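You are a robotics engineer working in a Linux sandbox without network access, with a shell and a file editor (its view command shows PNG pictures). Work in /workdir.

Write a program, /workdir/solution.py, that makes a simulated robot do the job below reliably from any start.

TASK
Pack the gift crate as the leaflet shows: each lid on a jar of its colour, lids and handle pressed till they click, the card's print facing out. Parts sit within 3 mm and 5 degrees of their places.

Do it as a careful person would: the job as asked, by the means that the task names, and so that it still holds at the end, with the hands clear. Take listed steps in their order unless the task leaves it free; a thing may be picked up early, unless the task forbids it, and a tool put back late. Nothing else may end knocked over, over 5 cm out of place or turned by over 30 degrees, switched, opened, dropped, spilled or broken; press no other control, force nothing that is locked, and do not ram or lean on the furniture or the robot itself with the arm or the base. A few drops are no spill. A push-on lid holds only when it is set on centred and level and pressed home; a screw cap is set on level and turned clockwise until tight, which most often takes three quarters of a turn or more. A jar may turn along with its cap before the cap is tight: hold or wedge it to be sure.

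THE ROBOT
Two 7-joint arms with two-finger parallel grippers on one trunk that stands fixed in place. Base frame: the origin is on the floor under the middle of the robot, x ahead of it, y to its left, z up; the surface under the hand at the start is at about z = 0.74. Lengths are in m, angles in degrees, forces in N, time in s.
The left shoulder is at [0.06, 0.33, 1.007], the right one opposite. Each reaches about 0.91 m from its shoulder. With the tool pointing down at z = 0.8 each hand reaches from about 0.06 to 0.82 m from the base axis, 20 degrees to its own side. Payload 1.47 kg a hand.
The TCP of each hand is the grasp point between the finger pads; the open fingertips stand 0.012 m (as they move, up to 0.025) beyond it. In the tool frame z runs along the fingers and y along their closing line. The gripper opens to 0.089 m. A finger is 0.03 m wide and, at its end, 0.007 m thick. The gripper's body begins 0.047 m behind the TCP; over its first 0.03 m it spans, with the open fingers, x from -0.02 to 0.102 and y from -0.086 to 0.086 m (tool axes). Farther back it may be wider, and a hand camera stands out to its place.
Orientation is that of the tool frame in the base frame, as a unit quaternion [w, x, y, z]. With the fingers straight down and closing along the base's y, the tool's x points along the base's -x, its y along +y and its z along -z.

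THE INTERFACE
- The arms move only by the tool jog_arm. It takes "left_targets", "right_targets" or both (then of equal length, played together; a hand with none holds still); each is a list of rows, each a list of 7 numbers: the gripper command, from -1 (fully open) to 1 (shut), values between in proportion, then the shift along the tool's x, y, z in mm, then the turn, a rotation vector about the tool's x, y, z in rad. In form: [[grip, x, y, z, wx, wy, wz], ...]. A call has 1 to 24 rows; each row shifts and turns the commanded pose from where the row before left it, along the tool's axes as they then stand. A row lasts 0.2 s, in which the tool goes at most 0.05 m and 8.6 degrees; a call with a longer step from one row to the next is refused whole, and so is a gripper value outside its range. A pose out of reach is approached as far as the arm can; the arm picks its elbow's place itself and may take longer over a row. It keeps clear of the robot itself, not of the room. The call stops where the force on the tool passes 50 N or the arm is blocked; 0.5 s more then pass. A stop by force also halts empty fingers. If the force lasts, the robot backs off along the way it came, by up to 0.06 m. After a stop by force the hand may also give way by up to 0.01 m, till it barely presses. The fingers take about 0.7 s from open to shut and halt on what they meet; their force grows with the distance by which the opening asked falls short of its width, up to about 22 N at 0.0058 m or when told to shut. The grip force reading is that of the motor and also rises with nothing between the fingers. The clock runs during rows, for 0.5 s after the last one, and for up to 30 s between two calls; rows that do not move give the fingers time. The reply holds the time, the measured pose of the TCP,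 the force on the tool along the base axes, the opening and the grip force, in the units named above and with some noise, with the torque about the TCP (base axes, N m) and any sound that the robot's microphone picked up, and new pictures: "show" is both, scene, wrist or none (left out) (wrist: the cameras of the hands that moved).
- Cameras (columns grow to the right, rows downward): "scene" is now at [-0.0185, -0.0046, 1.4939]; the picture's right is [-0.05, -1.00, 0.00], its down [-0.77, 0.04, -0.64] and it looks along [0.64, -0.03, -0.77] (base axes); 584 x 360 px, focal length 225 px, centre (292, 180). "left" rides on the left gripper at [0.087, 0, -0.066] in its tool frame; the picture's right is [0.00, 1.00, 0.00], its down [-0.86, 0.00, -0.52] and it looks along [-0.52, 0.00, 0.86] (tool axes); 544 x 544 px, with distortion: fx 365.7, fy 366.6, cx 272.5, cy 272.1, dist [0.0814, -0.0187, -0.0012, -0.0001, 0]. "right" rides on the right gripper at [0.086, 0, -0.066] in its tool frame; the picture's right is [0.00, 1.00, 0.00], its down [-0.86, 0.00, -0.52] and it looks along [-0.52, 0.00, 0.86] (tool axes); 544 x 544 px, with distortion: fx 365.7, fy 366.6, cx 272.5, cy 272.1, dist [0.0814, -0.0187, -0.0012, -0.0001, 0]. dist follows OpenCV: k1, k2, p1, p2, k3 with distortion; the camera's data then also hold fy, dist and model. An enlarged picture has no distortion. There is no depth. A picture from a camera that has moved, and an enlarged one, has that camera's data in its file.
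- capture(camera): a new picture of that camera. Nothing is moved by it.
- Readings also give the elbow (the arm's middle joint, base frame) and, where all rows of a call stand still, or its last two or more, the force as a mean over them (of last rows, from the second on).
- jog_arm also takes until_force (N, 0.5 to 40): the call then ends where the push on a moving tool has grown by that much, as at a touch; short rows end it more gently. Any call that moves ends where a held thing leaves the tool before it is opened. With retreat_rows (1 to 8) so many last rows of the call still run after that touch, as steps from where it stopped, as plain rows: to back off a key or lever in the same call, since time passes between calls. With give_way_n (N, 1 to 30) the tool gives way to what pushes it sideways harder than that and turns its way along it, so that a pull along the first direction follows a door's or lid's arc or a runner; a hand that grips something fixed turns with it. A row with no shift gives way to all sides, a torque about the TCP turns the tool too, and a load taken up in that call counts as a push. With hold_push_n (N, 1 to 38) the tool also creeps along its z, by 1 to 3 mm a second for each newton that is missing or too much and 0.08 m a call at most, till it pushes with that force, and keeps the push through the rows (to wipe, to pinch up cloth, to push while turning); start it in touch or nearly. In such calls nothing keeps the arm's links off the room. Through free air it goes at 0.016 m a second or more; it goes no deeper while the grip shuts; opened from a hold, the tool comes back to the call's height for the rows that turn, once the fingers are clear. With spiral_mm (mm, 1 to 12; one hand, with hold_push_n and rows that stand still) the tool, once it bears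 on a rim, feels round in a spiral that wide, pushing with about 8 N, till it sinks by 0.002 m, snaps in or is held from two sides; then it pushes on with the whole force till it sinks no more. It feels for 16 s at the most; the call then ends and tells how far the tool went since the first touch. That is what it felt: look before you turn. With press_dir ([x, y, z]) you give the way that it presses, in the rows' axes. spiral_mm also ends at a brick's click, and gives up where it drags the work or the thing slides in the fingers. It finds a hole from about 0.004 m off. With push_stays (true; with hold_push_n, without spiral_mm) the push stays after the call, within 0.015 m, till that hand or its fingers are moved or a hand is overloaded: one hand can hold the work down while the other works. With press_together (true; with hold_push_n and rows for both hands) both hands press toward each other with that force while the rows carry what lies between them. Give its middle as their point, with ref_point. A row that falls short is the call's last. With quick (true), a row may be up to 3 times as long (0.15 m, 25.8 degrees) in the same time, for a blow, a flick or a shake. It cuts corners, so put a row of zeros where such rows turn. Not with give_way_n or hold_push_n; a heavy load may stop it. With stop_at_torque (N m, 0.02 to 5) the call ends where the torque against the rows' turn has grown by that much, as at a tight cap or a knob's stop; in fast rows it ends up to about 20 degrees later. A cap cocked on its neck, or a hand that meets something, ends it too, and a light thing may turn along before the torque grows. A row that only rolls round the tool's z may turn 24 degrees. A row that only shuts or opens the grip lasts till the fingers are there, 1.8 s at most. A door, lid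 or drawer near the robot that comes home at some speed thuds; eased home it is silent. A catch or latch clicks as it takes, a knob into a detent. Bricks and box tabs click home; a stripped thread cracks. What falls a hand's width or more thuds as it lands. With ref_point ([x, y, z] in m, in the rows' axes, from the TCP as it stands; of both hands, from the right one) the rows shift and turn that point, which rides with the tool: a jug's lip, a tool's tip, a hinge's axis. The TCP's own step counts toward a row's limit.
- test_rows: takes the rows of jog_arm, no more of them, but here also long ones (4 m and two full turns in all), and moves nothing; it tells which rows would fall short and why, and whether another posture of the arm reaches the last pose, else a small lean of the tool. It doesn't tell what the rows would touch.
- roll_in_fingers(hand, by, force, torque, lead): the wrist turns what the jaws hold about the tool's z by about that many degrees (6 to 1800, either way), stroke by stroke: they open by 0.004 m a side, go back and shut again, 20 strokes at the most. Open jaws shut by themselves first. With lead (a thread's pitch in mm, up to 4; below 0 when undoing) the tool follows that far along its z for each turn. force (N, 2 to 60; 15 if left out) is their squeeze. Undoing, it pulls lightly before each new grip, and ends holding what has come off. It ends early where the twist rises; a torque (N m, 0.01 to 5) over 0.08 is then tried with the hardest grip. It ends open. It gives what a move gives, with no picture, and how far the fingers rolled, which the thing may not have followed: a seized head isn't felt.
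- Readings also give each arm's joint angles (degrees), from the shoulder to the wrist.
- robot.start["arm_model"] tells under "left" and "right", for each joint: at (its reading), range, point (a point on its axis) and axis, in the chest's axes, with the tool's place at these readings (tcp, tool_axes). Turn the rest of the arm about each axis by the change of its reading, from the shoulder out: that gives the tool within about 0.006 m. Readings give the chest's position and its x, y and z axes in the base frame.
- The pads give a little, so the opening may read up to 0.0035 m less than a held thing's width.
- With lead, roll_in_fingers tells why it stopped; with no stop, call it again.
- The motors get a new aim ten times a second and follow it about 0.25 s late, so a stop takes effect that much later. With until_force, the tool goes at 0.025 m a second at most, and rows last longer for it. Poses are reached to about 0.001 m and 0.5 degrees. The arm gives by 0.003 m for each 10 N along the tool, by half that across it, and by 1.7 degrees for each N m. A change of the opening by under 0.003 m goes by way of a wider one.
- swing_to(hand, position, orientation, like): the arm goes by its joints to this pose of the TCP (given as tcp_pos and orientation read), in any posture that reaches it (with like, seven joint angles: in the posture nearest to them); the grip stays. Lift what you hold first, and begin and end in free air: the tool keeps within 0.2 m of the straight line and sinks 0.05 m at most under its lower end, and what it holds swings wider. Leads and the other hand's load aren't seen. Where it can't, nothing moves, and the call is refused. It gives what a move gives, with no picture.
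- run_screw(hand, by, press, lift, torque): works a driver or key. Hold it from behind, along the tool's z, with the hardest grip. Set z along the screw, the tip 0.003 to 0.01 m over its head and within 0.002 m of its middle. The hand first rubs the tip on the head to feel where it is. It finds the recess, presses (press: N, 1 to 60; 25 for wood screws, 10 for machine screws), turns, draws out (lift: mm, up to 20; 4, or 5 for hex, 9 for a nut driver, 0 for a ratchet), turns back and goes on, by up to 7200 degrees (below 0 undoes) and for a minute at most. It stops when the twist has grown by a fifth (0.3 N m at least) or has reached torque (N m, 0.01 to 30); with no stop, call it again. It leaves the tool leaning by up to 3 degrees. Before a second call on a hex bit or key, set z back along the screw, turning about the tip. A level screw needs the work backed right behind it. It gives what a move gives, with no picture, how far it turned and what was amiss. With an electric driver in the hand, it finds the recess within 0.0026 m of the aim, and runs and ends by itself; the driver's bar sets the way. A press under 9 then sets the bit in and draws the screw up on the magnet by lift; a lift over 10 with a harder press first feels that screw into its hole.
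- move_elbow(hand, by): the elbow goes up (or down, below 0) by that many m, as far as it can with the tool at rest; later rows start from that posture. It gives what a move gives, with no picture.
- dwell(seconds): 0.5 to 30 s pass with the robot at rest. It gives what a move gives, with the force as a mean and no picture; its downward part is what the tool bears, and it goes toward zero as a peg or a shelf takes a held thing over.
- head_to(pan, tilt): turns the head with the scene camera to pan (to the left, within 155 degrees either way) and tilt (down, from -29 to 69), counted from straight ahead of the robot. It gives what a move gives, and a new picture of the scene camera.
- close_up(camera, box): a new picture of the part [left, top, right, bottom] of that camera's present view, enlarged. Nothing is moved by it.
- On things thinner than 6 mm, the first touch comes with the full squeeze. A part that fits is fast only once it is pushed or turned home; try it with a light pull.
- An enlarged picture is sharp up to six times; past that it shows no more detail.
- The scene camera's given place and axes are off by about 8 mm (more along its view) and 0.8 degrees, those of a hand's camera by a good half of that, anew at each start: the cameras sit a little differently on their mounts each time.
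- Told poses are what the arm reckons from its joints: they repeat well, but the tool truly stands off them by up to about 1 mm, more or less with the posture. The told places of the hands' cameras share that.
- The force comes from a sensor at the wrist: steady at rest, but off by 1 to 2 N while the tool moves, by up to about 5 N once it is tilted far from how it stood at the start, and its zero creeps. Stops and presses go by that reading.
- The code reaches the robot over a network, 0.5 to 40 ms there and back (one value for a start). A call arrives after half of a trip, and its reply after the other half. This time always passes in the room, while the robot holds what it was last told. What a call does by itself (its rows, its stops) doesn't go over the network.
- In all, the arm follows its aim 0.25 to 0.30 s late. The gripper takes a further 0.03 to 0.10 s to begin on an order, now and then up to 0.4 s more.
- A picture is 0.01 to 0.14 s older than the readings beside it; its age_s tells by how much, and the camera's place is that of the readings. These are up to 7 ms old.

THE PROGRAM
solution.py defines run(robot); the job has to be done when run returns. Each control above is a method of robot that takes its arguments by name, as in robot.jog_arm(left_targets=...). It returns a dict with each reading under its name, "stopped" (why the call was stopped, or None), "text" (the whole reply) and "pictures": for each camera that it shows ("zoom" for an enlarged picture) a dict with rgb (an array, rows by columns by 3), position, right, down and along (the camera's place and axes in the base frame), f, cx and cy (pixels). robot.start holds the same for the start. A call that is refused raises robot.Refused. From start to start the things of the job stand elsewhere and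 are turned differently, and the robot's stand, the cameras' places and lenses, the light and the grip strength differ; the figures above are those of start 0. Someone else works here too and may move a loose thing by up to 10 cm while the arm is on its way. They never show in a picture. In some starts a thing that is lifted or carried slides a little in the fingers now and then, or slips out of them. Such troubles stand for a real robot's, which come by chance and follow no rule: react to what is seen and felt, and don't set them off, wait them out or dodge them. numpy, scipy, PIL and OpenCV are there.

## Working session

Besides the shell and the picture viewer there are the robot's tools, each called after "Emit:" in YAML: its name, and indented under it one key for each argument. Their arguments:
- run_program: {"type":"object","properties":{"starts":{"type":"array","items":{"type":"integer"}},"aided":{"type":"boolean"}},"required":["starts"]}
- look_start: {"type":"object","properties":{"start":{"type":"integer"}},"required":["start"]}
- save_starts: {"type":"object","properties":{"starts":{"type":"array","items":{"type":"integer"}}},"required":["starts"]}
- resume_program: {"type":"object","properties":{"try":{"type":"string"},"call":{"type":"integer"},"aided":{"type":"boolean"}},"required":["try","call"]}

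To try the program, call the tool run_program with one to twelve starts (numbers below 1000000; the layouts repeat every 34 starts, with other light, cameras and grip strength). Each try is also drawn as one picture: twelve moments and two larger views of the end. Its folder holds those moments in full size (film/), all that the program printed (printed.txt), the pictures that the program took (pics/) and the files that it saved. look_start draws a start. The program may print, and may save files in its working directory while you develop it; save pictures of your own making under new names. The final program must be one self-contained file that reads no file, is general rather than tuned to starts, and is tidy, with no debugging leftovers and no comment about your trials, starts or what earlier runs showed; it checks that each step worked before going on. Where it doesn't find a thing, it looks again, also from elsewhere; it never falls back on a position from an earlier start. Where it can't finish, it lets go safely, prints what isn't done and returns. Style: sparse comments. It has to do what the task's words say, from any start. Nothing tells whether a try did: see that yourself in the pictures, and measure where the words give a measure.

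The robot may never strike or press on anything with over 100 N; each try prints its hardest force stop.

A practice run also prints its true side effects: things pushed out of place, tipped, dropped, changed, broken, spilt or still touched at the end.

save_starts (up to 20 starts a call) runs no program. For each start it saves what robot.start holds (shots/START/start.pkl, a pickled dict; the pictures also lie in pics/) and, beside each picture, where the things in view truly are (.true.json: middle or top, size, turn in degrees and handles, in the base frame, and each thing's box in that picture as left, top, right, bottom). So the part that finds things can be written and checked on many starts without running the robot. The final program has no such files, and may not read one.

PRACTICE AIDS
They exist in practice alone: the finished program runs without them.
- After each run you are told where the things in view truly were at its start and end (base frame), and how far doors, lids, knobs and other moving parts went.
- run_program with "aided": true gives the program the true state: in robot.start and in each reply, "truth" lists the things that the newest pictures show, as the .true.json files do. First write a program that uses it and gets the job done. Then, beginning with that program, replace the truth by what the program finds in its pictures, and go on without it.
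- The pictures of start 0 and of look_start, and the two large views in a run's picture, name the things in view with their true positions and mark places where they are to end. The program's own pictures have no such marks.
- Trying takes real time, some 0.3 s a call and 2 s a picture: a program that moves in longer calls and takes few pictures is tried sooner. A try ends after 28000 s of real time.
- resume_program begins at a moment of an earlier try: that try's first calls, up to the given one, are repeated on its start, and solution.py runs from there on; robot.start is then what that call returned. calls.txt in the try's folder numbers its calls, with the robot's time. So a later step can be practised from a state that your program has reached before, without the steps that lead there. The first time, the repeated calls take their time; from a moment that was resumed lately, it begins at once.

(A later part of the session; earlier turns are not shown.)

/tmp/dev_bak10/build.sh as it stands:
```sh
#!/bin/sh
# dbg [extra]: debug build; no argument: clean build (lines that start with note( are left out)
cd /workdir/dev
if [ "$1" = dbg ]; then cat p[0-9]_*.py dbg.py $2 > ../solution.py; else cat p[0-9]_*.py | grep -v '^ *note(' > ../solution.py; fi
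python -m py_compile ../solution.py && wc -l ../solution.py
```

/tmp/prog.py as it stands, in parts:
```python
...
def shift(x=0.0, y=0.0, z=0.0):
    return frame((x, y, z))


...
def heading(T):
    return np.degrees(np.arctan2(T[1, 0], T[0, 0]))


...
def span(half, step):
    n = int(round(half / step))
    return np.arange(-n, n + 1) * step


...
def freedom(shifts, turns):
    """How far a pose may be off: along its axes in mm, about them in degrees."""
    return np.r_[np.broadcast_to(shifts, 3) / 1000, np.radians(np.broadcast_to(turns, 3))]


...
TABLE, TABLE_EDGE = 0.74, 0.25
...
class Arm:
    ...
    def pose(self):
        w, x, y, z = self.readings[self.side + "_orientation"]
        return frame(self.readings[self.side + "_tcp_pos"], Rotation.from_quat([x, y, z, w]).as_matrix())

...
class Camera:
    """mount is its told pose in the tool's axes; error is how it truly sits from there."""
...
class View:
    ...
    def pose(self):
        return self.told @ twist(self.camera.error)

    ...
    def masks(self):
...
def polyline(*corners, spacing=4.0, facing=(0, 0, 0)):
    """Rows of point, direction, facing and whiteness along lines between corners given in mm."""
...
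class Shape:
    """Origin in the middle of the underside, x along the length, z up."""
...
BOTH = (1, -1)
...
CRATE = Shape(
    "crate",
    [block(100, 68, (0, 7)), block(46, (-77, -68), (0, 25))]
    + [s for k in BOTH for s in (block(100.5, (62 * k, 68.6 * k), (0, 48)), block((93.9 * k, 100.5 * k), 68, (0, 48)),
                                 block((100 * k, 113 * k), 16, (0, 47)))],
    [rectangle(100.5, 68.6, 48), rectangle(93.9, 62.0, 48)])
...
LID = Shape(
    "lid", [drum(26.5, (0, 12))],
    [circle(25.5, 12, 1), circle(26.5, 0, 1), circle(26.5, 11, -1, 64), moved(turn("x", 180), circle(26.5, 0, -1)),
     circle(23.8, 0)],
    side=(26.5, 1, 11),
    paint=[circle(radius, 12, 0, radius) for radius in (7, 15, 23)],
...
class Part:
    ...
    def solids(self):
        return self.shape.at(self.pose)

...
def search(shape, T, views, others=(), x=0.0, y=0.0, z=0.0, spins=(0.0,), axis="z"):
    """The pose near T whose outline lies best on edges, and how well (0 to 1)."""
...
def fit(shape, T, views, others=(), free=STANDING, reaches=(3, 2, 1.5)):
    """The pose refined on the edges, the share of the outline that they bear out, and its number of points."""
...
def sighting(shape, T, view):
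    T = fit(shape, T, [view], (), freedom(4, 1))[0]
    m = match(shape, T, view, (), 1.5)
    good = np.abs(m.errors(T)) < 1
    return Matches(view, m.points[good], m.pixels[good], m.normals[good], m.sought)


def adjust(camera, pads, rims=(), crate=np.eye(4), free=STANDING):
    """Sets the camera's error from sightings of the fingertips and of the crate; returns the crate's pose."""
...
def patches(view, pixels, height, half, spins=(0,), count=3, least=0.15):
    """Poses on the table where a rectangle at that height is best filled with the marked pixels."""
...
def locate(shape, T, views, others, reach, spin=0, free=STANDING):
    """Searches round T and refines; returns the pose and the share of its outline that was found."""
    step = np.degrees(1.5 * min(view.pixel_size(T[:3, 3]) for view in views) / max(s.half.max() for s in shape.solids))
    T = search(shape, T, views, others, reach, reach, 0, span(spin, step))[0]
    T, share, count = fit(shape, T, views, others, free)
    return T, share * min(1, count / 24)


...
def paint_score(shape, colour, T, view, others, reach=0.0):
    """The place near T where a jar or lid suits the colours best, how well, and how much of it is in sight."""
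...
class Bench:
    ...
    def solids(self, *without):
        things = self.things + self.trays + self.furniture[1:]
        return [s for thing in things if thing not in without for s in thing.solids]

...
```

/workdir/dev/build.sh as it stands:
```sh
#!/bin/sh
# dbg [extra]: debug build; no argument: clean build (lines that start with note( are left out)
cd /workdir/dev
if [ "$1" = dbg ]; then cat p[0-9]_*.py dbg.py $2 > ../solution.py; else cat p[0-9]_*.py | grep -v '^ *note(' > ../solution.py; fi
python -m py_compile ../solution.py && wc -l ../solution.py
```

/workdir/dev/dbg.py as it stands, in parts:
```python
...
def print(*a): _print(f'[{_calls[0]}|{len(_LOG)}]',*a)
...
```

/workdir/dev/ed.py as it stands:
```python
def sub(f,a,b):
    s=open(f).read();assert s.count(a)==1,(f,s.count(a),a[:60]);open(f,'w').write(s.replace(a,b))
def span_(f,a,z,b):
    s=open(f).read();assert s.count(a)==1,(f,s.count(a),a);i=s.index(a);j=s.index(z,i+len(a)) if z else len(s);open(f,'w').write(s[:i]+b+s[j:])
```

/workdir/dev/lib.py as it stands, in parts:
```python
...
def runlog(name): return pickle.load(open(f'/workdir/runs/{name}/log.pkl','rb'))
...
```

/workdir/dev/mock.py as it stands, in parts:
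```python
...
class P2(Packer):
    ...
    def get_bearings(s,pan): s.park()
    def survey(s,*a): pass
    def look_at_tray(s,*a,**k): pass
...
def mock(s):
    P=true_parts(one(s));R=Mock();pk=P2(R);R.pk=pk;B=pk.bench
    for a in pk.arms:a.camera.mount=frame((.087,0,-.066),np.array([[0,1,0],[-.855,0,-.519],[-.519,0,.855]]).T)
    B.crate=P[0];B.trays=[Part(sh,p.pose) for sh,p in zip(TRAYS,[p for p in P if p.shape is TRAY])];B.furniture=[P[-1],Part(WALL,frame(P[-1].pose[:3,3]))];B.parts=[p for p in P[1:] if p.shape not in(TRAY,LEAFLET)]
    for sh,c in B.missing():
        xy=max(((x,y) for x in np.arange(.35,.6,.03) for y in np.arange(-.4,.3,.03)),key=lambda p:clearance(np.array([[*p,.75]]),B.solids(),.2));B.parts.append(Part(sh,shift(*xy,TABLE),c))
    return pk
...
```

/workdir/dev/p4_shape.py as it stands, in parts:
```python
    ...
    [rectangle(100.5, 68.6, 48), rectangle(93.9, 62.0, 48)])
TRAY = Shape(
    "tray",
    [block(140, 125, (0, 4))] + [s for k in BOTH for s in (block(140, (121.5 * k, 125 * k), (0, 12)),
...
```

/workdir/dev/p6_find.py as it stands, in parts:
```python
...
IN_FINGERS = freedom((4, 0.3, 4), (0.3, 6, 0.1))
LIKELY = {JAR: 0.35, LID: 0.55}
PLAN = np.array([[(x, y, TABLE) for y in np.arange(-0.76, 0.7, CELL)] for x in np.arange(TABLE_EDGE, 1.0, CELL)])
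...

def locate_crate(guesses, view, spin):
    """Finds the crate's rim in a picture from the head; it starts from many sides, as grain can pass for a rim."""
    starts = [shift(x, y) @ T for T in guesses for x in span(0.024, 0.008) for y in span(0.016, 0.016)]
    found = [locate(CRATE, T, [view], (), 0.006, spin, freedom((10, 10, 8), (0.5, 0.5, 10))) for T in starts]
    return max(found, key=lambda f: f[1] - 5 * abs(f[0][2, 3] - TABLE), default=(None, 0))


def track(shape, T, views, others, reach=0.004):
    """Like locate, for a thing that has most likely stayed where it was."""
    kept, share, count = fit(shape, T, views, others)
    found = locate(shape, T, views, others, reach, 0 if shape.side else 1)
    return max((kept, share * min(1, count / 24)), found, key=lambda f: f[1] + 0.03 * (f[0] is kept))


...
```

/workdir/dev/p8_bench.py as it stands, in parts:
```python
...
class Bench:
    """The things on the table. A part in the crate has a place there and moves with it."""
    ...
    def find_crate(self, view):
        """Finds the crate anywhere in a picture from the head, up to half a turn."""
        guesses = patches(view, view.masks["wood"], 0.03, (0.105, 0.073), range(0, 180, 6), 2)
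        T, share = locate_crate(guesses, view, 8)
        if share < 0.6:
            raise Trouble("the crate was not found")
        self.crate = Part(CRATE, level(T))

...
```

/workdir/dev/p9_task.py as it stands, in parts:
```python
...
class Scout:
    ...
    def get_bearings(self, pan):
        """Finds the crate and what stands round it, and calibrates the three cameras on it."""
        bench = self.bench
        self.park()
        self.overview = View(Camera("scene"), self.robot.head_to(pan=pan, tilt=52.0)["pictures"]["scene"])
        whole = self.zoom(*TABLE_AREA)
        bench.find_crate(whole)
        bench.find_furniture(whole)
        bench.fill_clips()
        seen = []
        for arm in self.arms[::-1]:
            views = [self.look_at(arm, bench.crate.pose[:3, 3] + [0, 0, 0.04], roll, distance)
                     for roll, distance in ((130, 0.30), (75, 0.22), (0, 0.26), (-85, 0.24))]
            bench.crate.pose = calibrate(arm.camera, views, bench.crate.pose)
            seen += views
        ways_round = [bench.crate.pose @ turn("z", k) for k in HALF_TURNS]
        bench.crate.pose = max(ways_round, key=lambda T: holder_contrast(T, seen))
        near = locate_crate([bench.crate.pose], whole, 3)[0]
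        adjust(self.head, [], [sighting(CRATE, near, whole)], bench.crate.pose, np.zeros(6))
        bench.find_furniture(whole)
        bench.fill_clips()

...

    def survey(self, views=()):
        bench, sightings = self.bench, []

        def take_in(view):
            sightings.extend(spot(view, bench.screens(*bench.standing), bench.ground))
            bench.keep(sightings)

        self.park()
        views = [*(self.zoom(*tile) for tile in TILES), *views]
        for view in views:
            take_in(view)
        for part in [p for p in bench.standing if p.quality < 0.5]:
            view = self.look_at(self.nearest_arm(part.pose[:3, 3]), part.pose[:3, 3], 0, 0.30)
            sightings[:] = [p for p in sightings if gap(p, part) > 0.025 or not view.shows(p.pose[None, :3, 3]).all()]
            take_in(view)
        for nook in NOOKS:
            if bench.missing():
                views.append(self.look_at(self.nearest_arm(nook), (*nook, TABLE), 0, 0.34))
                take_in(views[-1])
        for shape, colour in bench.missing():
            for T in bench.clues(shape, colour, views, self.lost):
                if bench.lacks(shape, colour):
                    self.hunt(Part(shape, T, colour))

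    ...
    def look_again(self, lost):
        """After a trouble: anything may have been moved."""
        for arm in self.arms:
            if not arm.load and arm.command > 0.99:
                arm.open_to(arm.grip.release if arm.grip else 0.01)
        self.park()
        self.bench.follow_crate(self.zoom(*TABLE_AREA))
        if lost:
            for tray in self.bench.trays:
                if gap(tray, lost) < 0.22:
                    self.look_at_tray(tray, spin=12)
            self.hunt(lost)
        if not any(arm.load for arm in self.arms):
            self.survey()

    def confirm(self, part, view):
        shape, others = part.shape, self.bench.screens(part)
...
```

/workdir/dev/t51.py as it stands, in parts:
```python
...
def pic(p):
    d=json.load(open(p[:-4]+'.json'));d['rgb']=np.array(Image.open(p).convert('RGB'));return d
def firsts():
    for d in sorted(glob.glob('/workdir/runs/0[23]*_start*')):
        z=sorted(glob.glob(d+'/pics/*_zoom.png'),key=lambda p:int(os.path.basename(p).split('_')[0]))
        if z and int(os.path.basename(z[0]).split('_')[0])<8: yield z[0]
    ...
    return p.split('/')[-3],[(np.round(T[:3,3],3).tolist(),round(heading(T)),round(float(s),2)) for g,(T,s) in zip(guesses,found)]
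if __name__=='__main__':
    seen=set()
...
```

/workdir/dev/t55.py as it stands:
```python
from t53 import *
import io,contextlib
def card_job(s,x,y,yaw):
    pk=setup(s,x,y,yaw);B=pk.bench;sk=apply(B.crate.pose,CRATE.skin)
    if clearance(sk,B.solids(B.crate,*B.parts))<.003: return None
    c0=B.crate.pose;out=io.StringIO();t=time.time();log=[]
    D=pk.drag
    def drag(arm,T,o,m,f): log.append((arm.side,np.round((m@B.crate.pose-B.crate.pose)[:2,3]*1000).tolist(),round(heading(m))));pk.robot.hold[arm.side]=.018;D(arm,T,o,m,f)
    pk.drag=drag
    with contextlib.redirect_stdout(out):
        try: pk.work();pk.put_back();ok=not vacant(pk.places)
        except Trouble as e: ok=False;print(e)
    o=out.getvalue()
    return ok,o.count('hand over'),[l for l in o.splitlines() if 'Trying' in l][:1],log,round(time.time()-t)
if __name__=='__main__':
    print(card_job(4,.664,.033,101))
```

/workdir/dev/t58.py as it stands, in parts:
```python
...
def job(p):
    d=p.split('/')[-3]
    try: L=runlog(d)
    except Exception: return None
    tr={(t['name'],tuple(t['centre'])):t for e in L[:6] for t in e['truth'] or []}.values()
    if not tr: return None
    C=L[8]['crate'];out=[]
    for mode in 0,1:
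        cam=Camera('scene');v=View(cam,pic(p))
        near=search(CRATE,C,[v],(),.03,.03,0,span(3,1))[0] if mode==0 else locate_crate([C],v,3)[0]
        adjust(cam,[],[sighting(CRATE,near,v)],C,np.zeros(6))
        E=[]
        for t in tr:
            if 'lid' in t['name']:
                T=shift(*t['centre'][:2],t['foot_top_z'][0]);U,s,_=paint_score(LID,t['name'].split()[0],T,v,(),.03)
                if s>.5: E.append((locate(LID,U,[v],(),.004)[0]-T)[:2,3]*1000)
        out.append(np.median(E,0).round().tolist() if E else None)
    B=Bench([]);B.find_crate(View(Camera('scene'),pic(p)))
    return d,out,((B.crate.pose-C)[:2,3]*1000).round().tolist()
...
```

View /workdir/pics/m.png

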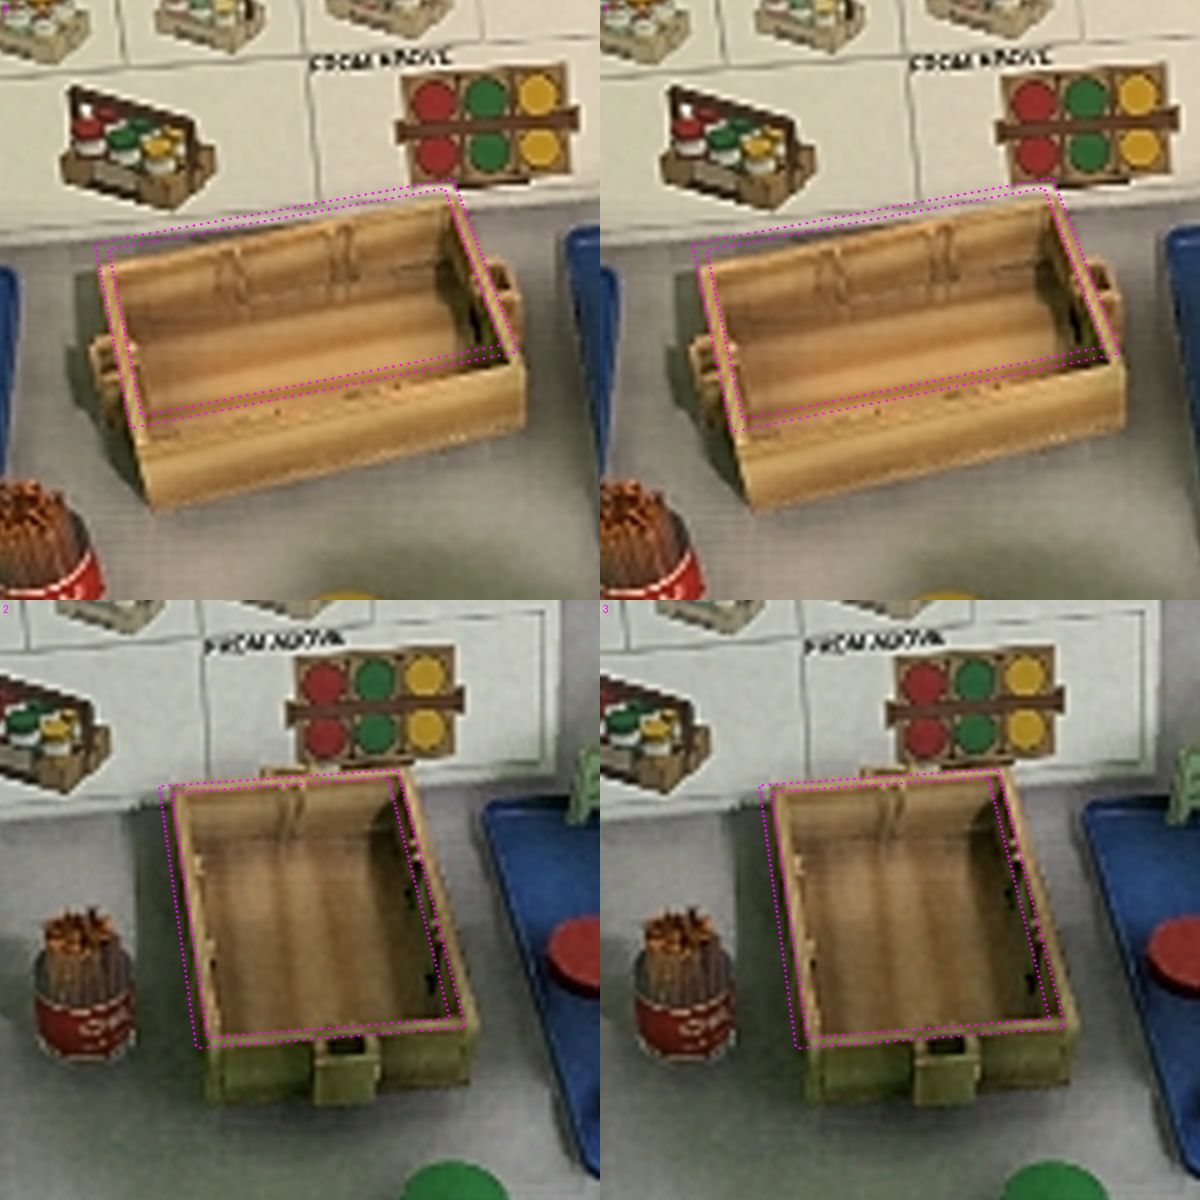

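```bash
cd /workdir/dev; cat > t60.py <<'E'
from t51 import *
from multiprocessing import Pool
FOOT=[line for k in BOTH for line in (polyline((-100,68.6*k,0),(100,68.6*k,0),facing=(0,k,0),spacing=2),polyline((100.5*k,-68,0),(100.5*k,68,0),facing=(k,0,0),spacing=2))]
CORN=[polyline((100.5*j,68.6*k,0),(100.5*j,68.6*k,48),spacing=3) for j in BOTH for k in BOTH]
FAR=Shape('crate',[CRATE.solids[0]]+CRATE.solids[2:],CRATE.lines+FOOT+CORN)
F=freedom((10, 10, 8), (0.5, 0.5, 10))
def lc(shape,guesses,view,spin,mode):
    if mode=='single': found=[locate(shape,T,[view],(),.03 if spin==3 else .02,spin,F) for T in guesses]
    else:
        starts = [shift(x, y) @ T for T in guesses for x in span(0.016, 0.016) for y in span(0.016, 0.016)]
        found = [locate(shape, T, [view], (), 0.009, spin, F) for T in starts]
    return max(found, key=lambda f: f[1] - 5 * abs(f[0][2, 3] - TABLE), default=(None, 0))
def job(p):
    d=p.split('/')[-3]
    try: L=runlog(d)
    except Exception: return None
    tr={(t['name'],tuple(t['centre'])):t for e in L[:6] for t in e['truth'] or []}.values()
    if not tr: return None
    C=L[8]['crate'];out=[];fc=[]
    for mode in 'old','search','single','multi':
        cam=Camera('scene');v=View(cam,pic(p));sh=CRATE if mode=='old' else FAR
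        g=patches(v, v.masks["wood"], 0.03, (0.105, 0.073), range(0, 180, 6), 2)
        if mode in('single','multi'):
            T,s=lc(sh,g,v,8,mode);fc.append((*((T-C)[:2,3]*1000).round().tolist(),round(float(s),2)))
        near=search(sh,C,[v],(),.03,.03,0,span(3,1))[0] if mode in('old','search') else lc(sh,[C],v,3,mode)[0]
        adjust(cam,[],[sighting(sh,near,v)],C,np.zeros(6))
        E=[]
        for t in tr:
            if 'lid' in t['name']:
                T=shift(*t['centre'][:2],t['foot_top_z'][0]);U,s,_=paint_score(LID,t['name'].split()[0],T,v,(),.03)
                if s>.5: E.append((locate(LID,U,[v],(),.004)[0]-T)[:2,3]*1000)
        out.append(round(float(np.linalg.norm(np.median(E,0))),1) if E else 0)
    return d,out,fc
if __name__=='__main__':
    seen={}
    for p in firsts(): seen[p.split('/')[-3].split('start')[1]]=p
    R=[r for r in Pool(2).map(job,list(seen.values())) if r]
    for r in R: print(*r)
    A=np.array([r[1] for r in R]);print(A.mean(0),A.max(0))
E
time python t60.py
```

```text
020_start2 [0.9, 1.2, 1.1, 1.2] [(3.0, -8.0, 0.92), (3.0, -8.0, 0.92)]
020_start3 [1.4, 1.1, 1.2, 1.1] [(-11.0, 6.0, 0.88), (-11.0, 6.0, 0.88)]
020_start5 [0.6, 0.8, 0.8, 0.8] [(1.0, 8.0, 0.93), (1.0, 8.0, 0.94)]
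026_start6 [2.7, 2.5, 2.7, 2.7] [(-7.0, -0.0, 0.92), (-7.0, -0.0, 0.92)]
021_start13 [0.3, 0.7, 0.6, 0.7] [(1.0, -3.0, 0.92), (1.0, -3.0, 0.92)]
021_start15 [1.1, 1.4, 1.5, 1.5] [(-3.0, 12.0, 0.89), (-3.0, 12.0, 0.9)]
021_start17 [3.0, 2.0, 1.9, 1.8] [(-0.0, 2.0, 0.87), (-0.0, 2.0, 0.88)]
021_start36 [2.4, 1.4, 1.4, 1.4] [(-22.0, 13.0, 0.92), (-22.0, 13.0, 0.92)]
021_start37 [0.9, 0.4, 0.4, 0.4] [(-17.0, -4.0, 0.93), (-17.0, -4.0, 0.93)]
021_start39 [1.0, 1.1, 1.1, 1.1] [(-4.0, -8.0, 0.95), (-4.0, -8.0, 0.95)]
021_start40 [2.0, 1.7, 1.7, 1.7] [(-8.0, -5.0, 0.94), (-8.0, -5.0, 0.94)]
021_start41 [2.1, 2.9, 3.2, 3.2] [(-14.0, -7.0, 0.83), (-24.0, -3.0, 0.87)]
021_start42 [1.0, 1.3, 1.2, 1.3] [(2.0, 8.0, 0.9), (2.0, 8.0, 0.92)]
021_start43 [0.7, 0.5, 0.6, 0.6] [(-9.0, -10.0, 0.95), (-9.0, -10.0, 0.96)]
023_start70 [0.7, 0.6, 0.5, 0.5] [(-6.0, 18.0, 0.92), (-6.0, 18.0, 0.92)]
023_start71 [1.6, 1.8, 1.8, 1.8] [(-2.0, -1.0, 0.95), (-2.0, -1.0, 0.95)]
023_start74 [5.4, 4.9, 4.8, 4.8] [(-2.0, 1.0, 0.88), (-2.0, 1.0, 0.89)]
023_start75 [3.8, 4.5, 2.7, 2.9] [(-1.0, -6.0, 0.81), (-7.0, -4.0, 0.87)]
022_start76 [1.1, 1.2, 1.2, 1.2] [(-4.0, -1.0, 0.95), (-4.0, -1.0, 0.95)]
022_start81 [1.6, 1.1, 1.1, 1.1] [(1.0, 13.0, 0.92), (1.0, 13.0, 0.92)]
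026_start8 [1.1, 1.9, 1.9, 1.9] [(-8.0, 6.0, 0.93), (-8.0, 6.0, 0.93)]
027_start104 [0.3, 0.9, 0.9, 0.9] [(-8.0, -5.0, 0.91), (-8.0, -5.0, 0.91)]
028_start69 [1.0, 0.6, 0.7, 0.7] [(-24.0, -4.0, 0.92), (-24.0, -4.0, 0.92)]
028_start73 [1.0, 1.0, 1.0, 1.0] [(-5.0, 5.0, 0.96), (-5.0, 5.0, 0.98)]
027_start78 [2.0, 1.7, 1.6, 1.6] [(16.0, 3.0, 0.95), (16.0, 3.0, 0.97)]
028_start79 [2.5, 4.0, 4.0, 4.0] [(-15.0, -6.0, 0.91), (-15.0, -6.0, 0.89)]
028_start82 [3.2, 2.4, 2.4, 2.4] [(7.0, -13.0, 0.91), (7.0, -13.0, 0.92)]
029_start103 [3.1, 2.5, 2.5, 2.5] [(7.0, -10.0, 0.93), (7.0, -10.0, 0.95)]
032_start112 [2.3, 2.2, 2.2, 2.2] [(-4.0, 11.0, 0.93), (-4.0, 10.0, 0.93)]
032_start113 [11.0, 3.6, 2.6, 2.5] [(12.0, -7.0, 0.87), (27.0, -5.0, 0.87)]
032_start116 [1.7, 1.2, 1.2, 1.2] [(3.0, 9.0, 0.92), (3.0, 9.0, 0.92)]
029_start19 [1.5, 0.6, 0.6, 0.6] [(-3.0, -8.0, 0.89), (-3.0, -8.0, 0.9)]
029_start68 [8.1, 6.4, 1.4, 1.4] [(-10.0, 4.0, 0.94), (-10.0, 4.0, 0.94)]
029_start72 [1.3, 1.2, 1.1, 1.1] [(-0.0, -2.0, 0.96), (-0.0, -2.0, 0.96)]
029_start80 [3.4, 3.0, 2.9, 39.9] [(20.0, -1.0, 0.79), (19.0, -2.0, 0.91)]
032_start84 [2.2, 1.5, 1.6, 1.6] [(13.0, 8.0, 0.92), (13.0, 8.0, 0.92)]
029_start86 [2.2, 1.3, 1.2, 1.2] [(-2.0, 4.0, 0.86), (-2.0, 4.0, 0.88)]
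032_start105 [1.0, 0.9, 0.9, 0.9] [(9.0, -13.0, 0.93), (9.0, -13.0, 0.93)]
032_start107 [0.5, 0.8, 0.8, 0.8] [(-17.0, 7.0, 0.94), (-17.0, 7.0, 0.94)]
032_start109 [1.6, 1.1, 1.1, 1.1] [(9.0, -5.0, 0.84), (9.0, -5.0, 0.85)]
032_start111 [1.8, 1.7, 1.7, 1.7] [(-0.0, -8.0, 0.94), (-0.0, -8.0, 0.94)]
032_start117 [2.1, 1.5, 1.5, 1.5] [(-12.0, -10.0, 0.92), (-12.0, -10.0, 0.92)]
032_start119 [1.5, 1.5, 1.5, 1.5] [(0.0, 2.0, 0.92), (0.0, 2.0, 0.92)]
035_start34 [5.1, 0.4, 0.5, 0.6] [(18.0, 24.0, 0.97), (18.0, 24.0, 0.98)]
035_start38 [1.6, 1.7, 1.7, 1.7] [(-7.0, -1.0, 0.96), (-7.0, -1.0, 0.97)]
035_start54 [1.6, 1.7, 1.7, 1.6] [(-15.0, 23.0, 0.89), (-15.0, 23.0, 0.9)]
035_start55 [2.4, 2.4, 2.4, 2.4] [(-2.0, 12.0, 0.95), (-2.0, 12.0, 0.95)]
035_start57 [1.0, 1.0, 1.0, 1.0] [(-2.0, 2.0, 0.93), (-2.0, 2.0, 0.93)]
035_start59 [4.3, 2.8, 2.4, 2.4] [(-24.0, 21.0, 0.84), (-25.0, 21.0, 0.88)]
035_start63 [5.6, 3.7, 3.0, 1.5] [(11.0, 7.0, 0.8), (11.0, 7.0, 0.8)]
035_start97 [18.8, 2.7, 3.3, 3.2] [(8.0, 3.0, 0.8), (8.0, 3.0, 0.8)]
[2.5706 1.8235 1.6627 2.3608] [18.8  6.4  4.8 39.9]
real	1m14.328s
user	2m11.732s
sys	0m3.366s
```

```bash
cd /workdir/dev; cat > _e.py <<'E'
from ed import *
S,F,T,B='p4_shape.py','p6_find.py','p9_task.py','p8_bench.py'
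span_(F,'def locate_crate(','def track(shape','')
sub(F,'LIKELY = {','UNCALIBRATED = freedom((10, 10, 8), (0.5, 0.5, 10))\nLIKELY = {')
sub(B,'''        T, share = locate_crate(guesses, view, 8)
''','''        found = [locate(FAR_CRATE, T, [view], (), 0.02, 8, UNCALIBRATED) for T in guesses]
        T, share = max(found, key=lambda f: f[1], default=(None, 0))
''')
sub(T,'near = locate_crate([bench.crate.pose], whole, 3)[0]','near = locate(FAR_CRATE, bench.crate.pose, [whole], (), 0.03, 3, UNCALIBRATED)[0]')
sub(T,'[sighting(CRATE, near, whole)]','[sighting(FAR_CRATE, near, whole)]')
sub(S,'TRAY = Shape(\n','''FAR_CRATE = Shape(      # from afar the grain can pass for a rim, so the foot and the corners count too
    "crate", CRATE.solids[:1] + CRATE.solids[2:],
    CRATE.lines + [polyline((100.5 * j, 68.6 * k, 0), (100.5 * j, 68.6 * k, 48), spacing=3) for j in BOTH for k in BOTH]
    + [polyline((-100, 68.6 * k, 0), (100, 68.6 * k, 0), spacing=2, facing=(0, k, 0)) for k in BOTH]
    + [polyline((100.5 * k, -68, 0), (100.5 * k, 68, 0), spacing=2, facing=(k, 0, 0)) for k in BOTH])
TRAY = Shape(
''')
sub(T,'''    def survey(self, views=()):
        bench, sightings = self.bench, []
''','''    def survey(self, views=(), known=()):
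        bench, sightings = self.bench, [replace(part, quality=0.3, blur=0.0002) for part in known]
''')
sub(T,'''        if lost:
            for tray in self.bench.trays:''','''        before = self.bench.standing
        if lost:
            for tray in self.bench.trays:''')
sub(T,'''            self.survey()

    def confirm''','''            self.survey(known=[part for part in self.bench.standing if part not in before])

    def confirm''')
E
python _e.py; sed -i 's/def survey(s,\*a): pass/def survey(s,*a,**k): pass/' mock.py; diff /tmp/dev_bak10/p8_bench.py p8_bench.py; diff /tmp/dev_bak10/p9_task.py p9_task.py; cat > t61.py <<'E'
from t51 import *
for p in list(firsts())[-22:]:
    B=Bench([]);v=View(Camera('scene'),pic(p));B.find_crate(v);print(p.split('/')[-3],B.crate.pose[:2,3],round(heading(B.crate.pose)),fit(FAR_CRATE,B.crate.pose,[v],(),UNCALIBRATED)[1].round(2),end=' | ')
E
python t61.py
```

```text
62c62
<         found = [locate(CRATE, T, [view], (), 0.02, 8, freedom((10, 10, 8), (0.5, 0.5, 10))) for T in guesses]
---
>         found = [locate(FAR_CRATE, T, [view], (), 0.02, 8, UNCALIBRATED) for T in guesses]
91,92c91,92
<         near = search(CRATE, bench.crate.pose, [whole], (), 0.03, 0.03, 0, span(3, 1))[0]
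<         adjust(self.head, [], [sighting(CRATE, near, whole)], bench.crate.pose, np.zeros(6))
---
>         near = locate(FAR_CRATE, bench.crate.pose, [whole], (), 0.03, 3, UNCALIBRATED)[0]
>         adjust(self.head, [], [sighting(FAR_CRATE, near, whole)], bench.crate.pose, np.zeros(6))
101,102c101,102
<     def survey(self, views=()):
<         bench, sightings = self.bench, []
---
>     def survey(self, views=(), known=()):
>         bench, sightings = self.bench, [replace(part, quality=0.3, blur=0.0002) for part in known]
157a158
>         before = self.bench.standing
164c165
<             self.survey()
---
>             self.survey(known=[part for part in self.bench.standing if part not in before])
342,358c343,385
<     def slide_tray(self, tray, pose):
<         """Pinches a tray's rim and slides it over the table; returns whether there was a way to."""
<         arm, T = plan_slide(self.arms, tray, pose, self.bench)[1] or (None, None)
<         if arm:
<             note("slide", T[:3, 3] * 1000, (pose - tray.pose)[:2, 3] * 1000, slant(T))
<             self.travel(arm, T)
<             arm.open_to(RIM_OPENING)
<             arm.move_over(T)
<             if not arm.lower(T):
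<                 arm.open_to(0)
<                 arm.move(shift(z=0.001) @ pose @ inverse(tray.pose) @ T, step=0.005, until_force=12)
<                 self.bench.move_tray(tray, level(arm.pose @ inverse(T) @ tray.pose))
<                 arm.open_to(RIM_OPENING)
<             arm.lift(0.03)
<             self.rise(arm)
<             self.look_at_tray(tray)
<         return bool(arm)
---
>     def drag(self, arm, T, opening, motion, follow):
>         """Pinches a thing at T, slides it over the table, and tells follow how far it has gone."""
>         note("drag", T[:3, 3] * 1000, (motion @ T - T)[:2, 3] * 1000, slant(T))
>         self.travel(arm, T)
>         arm.open_to(opening)
>         arm.move_over(T)
>         if not arm.lower(T):
>             arm.open_to(0)
>             arm.move(shift(z=0.001) @ motion @ T, step=0.005, until_force=12)
>             follow(arm.pose @ inverse(T))
>             arm.open_to(opening)
>         arm.lift(0.03)
>         self.rise(arm)
> 
>     def slide(self, thing, pose):
>         """Slides a tray by its rim or the crate by its handle; returns whether there was a way to."""
>         bench, motion = self.bench, pose @ inverse(thing.pose)
>         if thing is bench.crate:
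>             if plan := plan_crate_slide(self.arms, pose, bench)[1]:
>                 self.drag(*plan, BAR_OPENING, motion, lambda gone: bench.move_crate(level(gone @ thing.pose)))
>                 self.inspect([])
>         elif plan := plan_tray_slide(self.arms, thing, pose, bench)[1]:
>             self.drag(*plan, RIM_OPENING, motion, lambda gone: bench.move_tray(thing, level(gone @ thing.pose)))
>             self.look_at_tray(thing)
>         return bool(plan)
> 
>     def draw_crate_nearer(self, place, part):
>         """If no hand reaches the place well, slides the crate till one does, if possible the one near the part."""
>         crate, still = self.bench.crate, self.bench.solids(self.bench.crate, *self.bench.parts)
> 
>         def reaches(arms, pose, spare):
>             riding = CRATE.at(pose) + [s for p in self.bench.packed for s in p.shape.at(pose @ p.place)]
>             return can_put(arms, place.shape, pose @ place.pose, still + riding, spare)
> 
>         if not reaches(self.arms, crate.pose, 0.01):
>             self.inspect([])
>             self.homes.setdefault(crate, crate.pose)
>             moves = sorted(itertools.product(np.arange(0, -0.14, -0.015), span(0.045, 0.015), span(30, 10)),
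>                            key=lambda move: np.hypot(*move[:2]) + abs(move[2]) / 500)
>             for arms, (x, y, spin) in itertools.product(([self.nearest_arm(part.middle)], self.arms), moves):
>                 pose = shift(x, y) @ crate.pose @ turn("z", spin)
>                 if reaches(arms, pose, 0.015) and self.slide(crate, pose):
>                     return
365c392
<             if any(self.slide_tray(tray, tray.pose @ shift(-pull)) for pull in (0.08, 0.05)):
---
>             if any(self.slide(tray, tray.pose @ shift(-pull)) for pull in (0.08, 0.05)):
565a593,594
>         if places[0].shape is CARD and bench.loose(CARD):
>             self.draw_crate_nearer(places[0], *bench.loose(CARD))
650,653c679,682
<     def put_trays_back(self):
<         for tray, home in list(self.homes.items()) * 2:
<             if np.greater(apart(tray.pose, home), (0.02, 10)).any():
<                 self.slide_tray(tray, home)
---
>     def put_back(self):
>         for thing, home in list(self.homes.items()) * 2:
>             if np.greater(apart(thing.pose, home), (0.03, 15)).any():
>                 self.slide(thing, home)
658c687
<     for action in (packer.work, packer.clear_hands, packer.put_trays_back, packer.park):
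---
>     for action in (packer.work, packer.clear_hands, packer.put_back, packer.park):
032_start116 [ 0.703  -0.1408] -1 0.92 | 032_start117 [0.5705 0.0474] 89 0.92 | 032_start119 [ 0.484  -0.1106] 168 0.91 | 032_start84 [0.6527 0.01  ] 88 0.92 | 033_start20 [ 0.5838 -0.0924] 91 0.87 | 033_start21 [ 0.5907 -0.0669] 90 0.97 | 033_start22 [ 0.5963 -0.0683] 88 0.91 | 033_start23 [0.6198 0.0469] 170 0.83 | 033_start24 [ 0.4616 -0.1093] 116 0.83 | 033_start25 [0.703  0.0968] 55 0.85 | 033_start26 [ 0.5929 -0.0663] 90 0.95 | 033_start27 [ 0.5634 -0.0751] 84 0.9 | 033_start28 [ 0.5981 -0.125 ] 86 0.88 | 033_start29 [0.6569 0.0206] 101 0.84 | 035_start34 [ 0.6118 -0.0359] 90 0.7 | 035_start38 [0.5701 0.0534] 92 0.96 | 035_start54 [ 0.579  -0.0867] 91 0.92 | 035_start55 [ 0.5913 -0.0529] 91 0.78 | 035_start57 [0.6216 0.0521] 172 0.7 | 035_start59 [0.6676 0.1016] 54 0.83 | 035_start63 [0.6707 0.0392] 101 0.84 | 035_start97 [0.6676 0.0354] 100 0.79 | 
```

```bash
cd /workdir/dev; (python mock.py 0 | tail -2) & (python t55.py); wait; cat > t62.py <<'E'
from t55 import *
rng=np.random.default_rng(1)
for n in range(400):
    s=int(rng.choice([4,50,14,3]));pk=mock(s);L=pk.bench.furniture[0].pose
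    x,y,yaw=rng.uniform(.42,.74),L[1,3]+rng.uniform(-.05,.05),rng.uniform(-180,180)
    if x<.6 and n%3: continue
    r=card_job(s,x,y,yaw)
    if r: print(s,round(x,3),round(y,3),round(yaw),r,flush=True)
E
nohup nice -n 19 python t62.py > /tmp/sweep.txt 2>&1 &
cd /workdir/dev; ./build.sh; awk 'length>120' ../solution.py; python -m pyflakes ../solution.py 2>&1 | head; cp ../solution.py /tmp/solution_v036.py
```

```text
(True, 0, [], [('left', [-75.0, 0.0], 0), ('left', [75.0, -0.0], 0)], 10)
  show: clearance 0.074 [  0.48 128.61] [ 0.42 33.46]
0 calls 513 55
2346 ../solution.py
python3.13: No module named pyflakes
```

```bash
cat /tmp/sweep.txt | tail -60; pgrep -af t62.py; cd /workdir; cmp solution.py /tmp/solution_v036.py && wc -l solution.py
```

```text
50 0.592 -0.027 104 (True, 0, [], [], 4)
4 0.575 0.088 166 (True, 0, [], [], 4)
50 0.652 -0.006 -80 (True, 0, [], [], 5)
4 0.62 0.068 41 (True, 0, [], [], 5)
2346 solution.py
```

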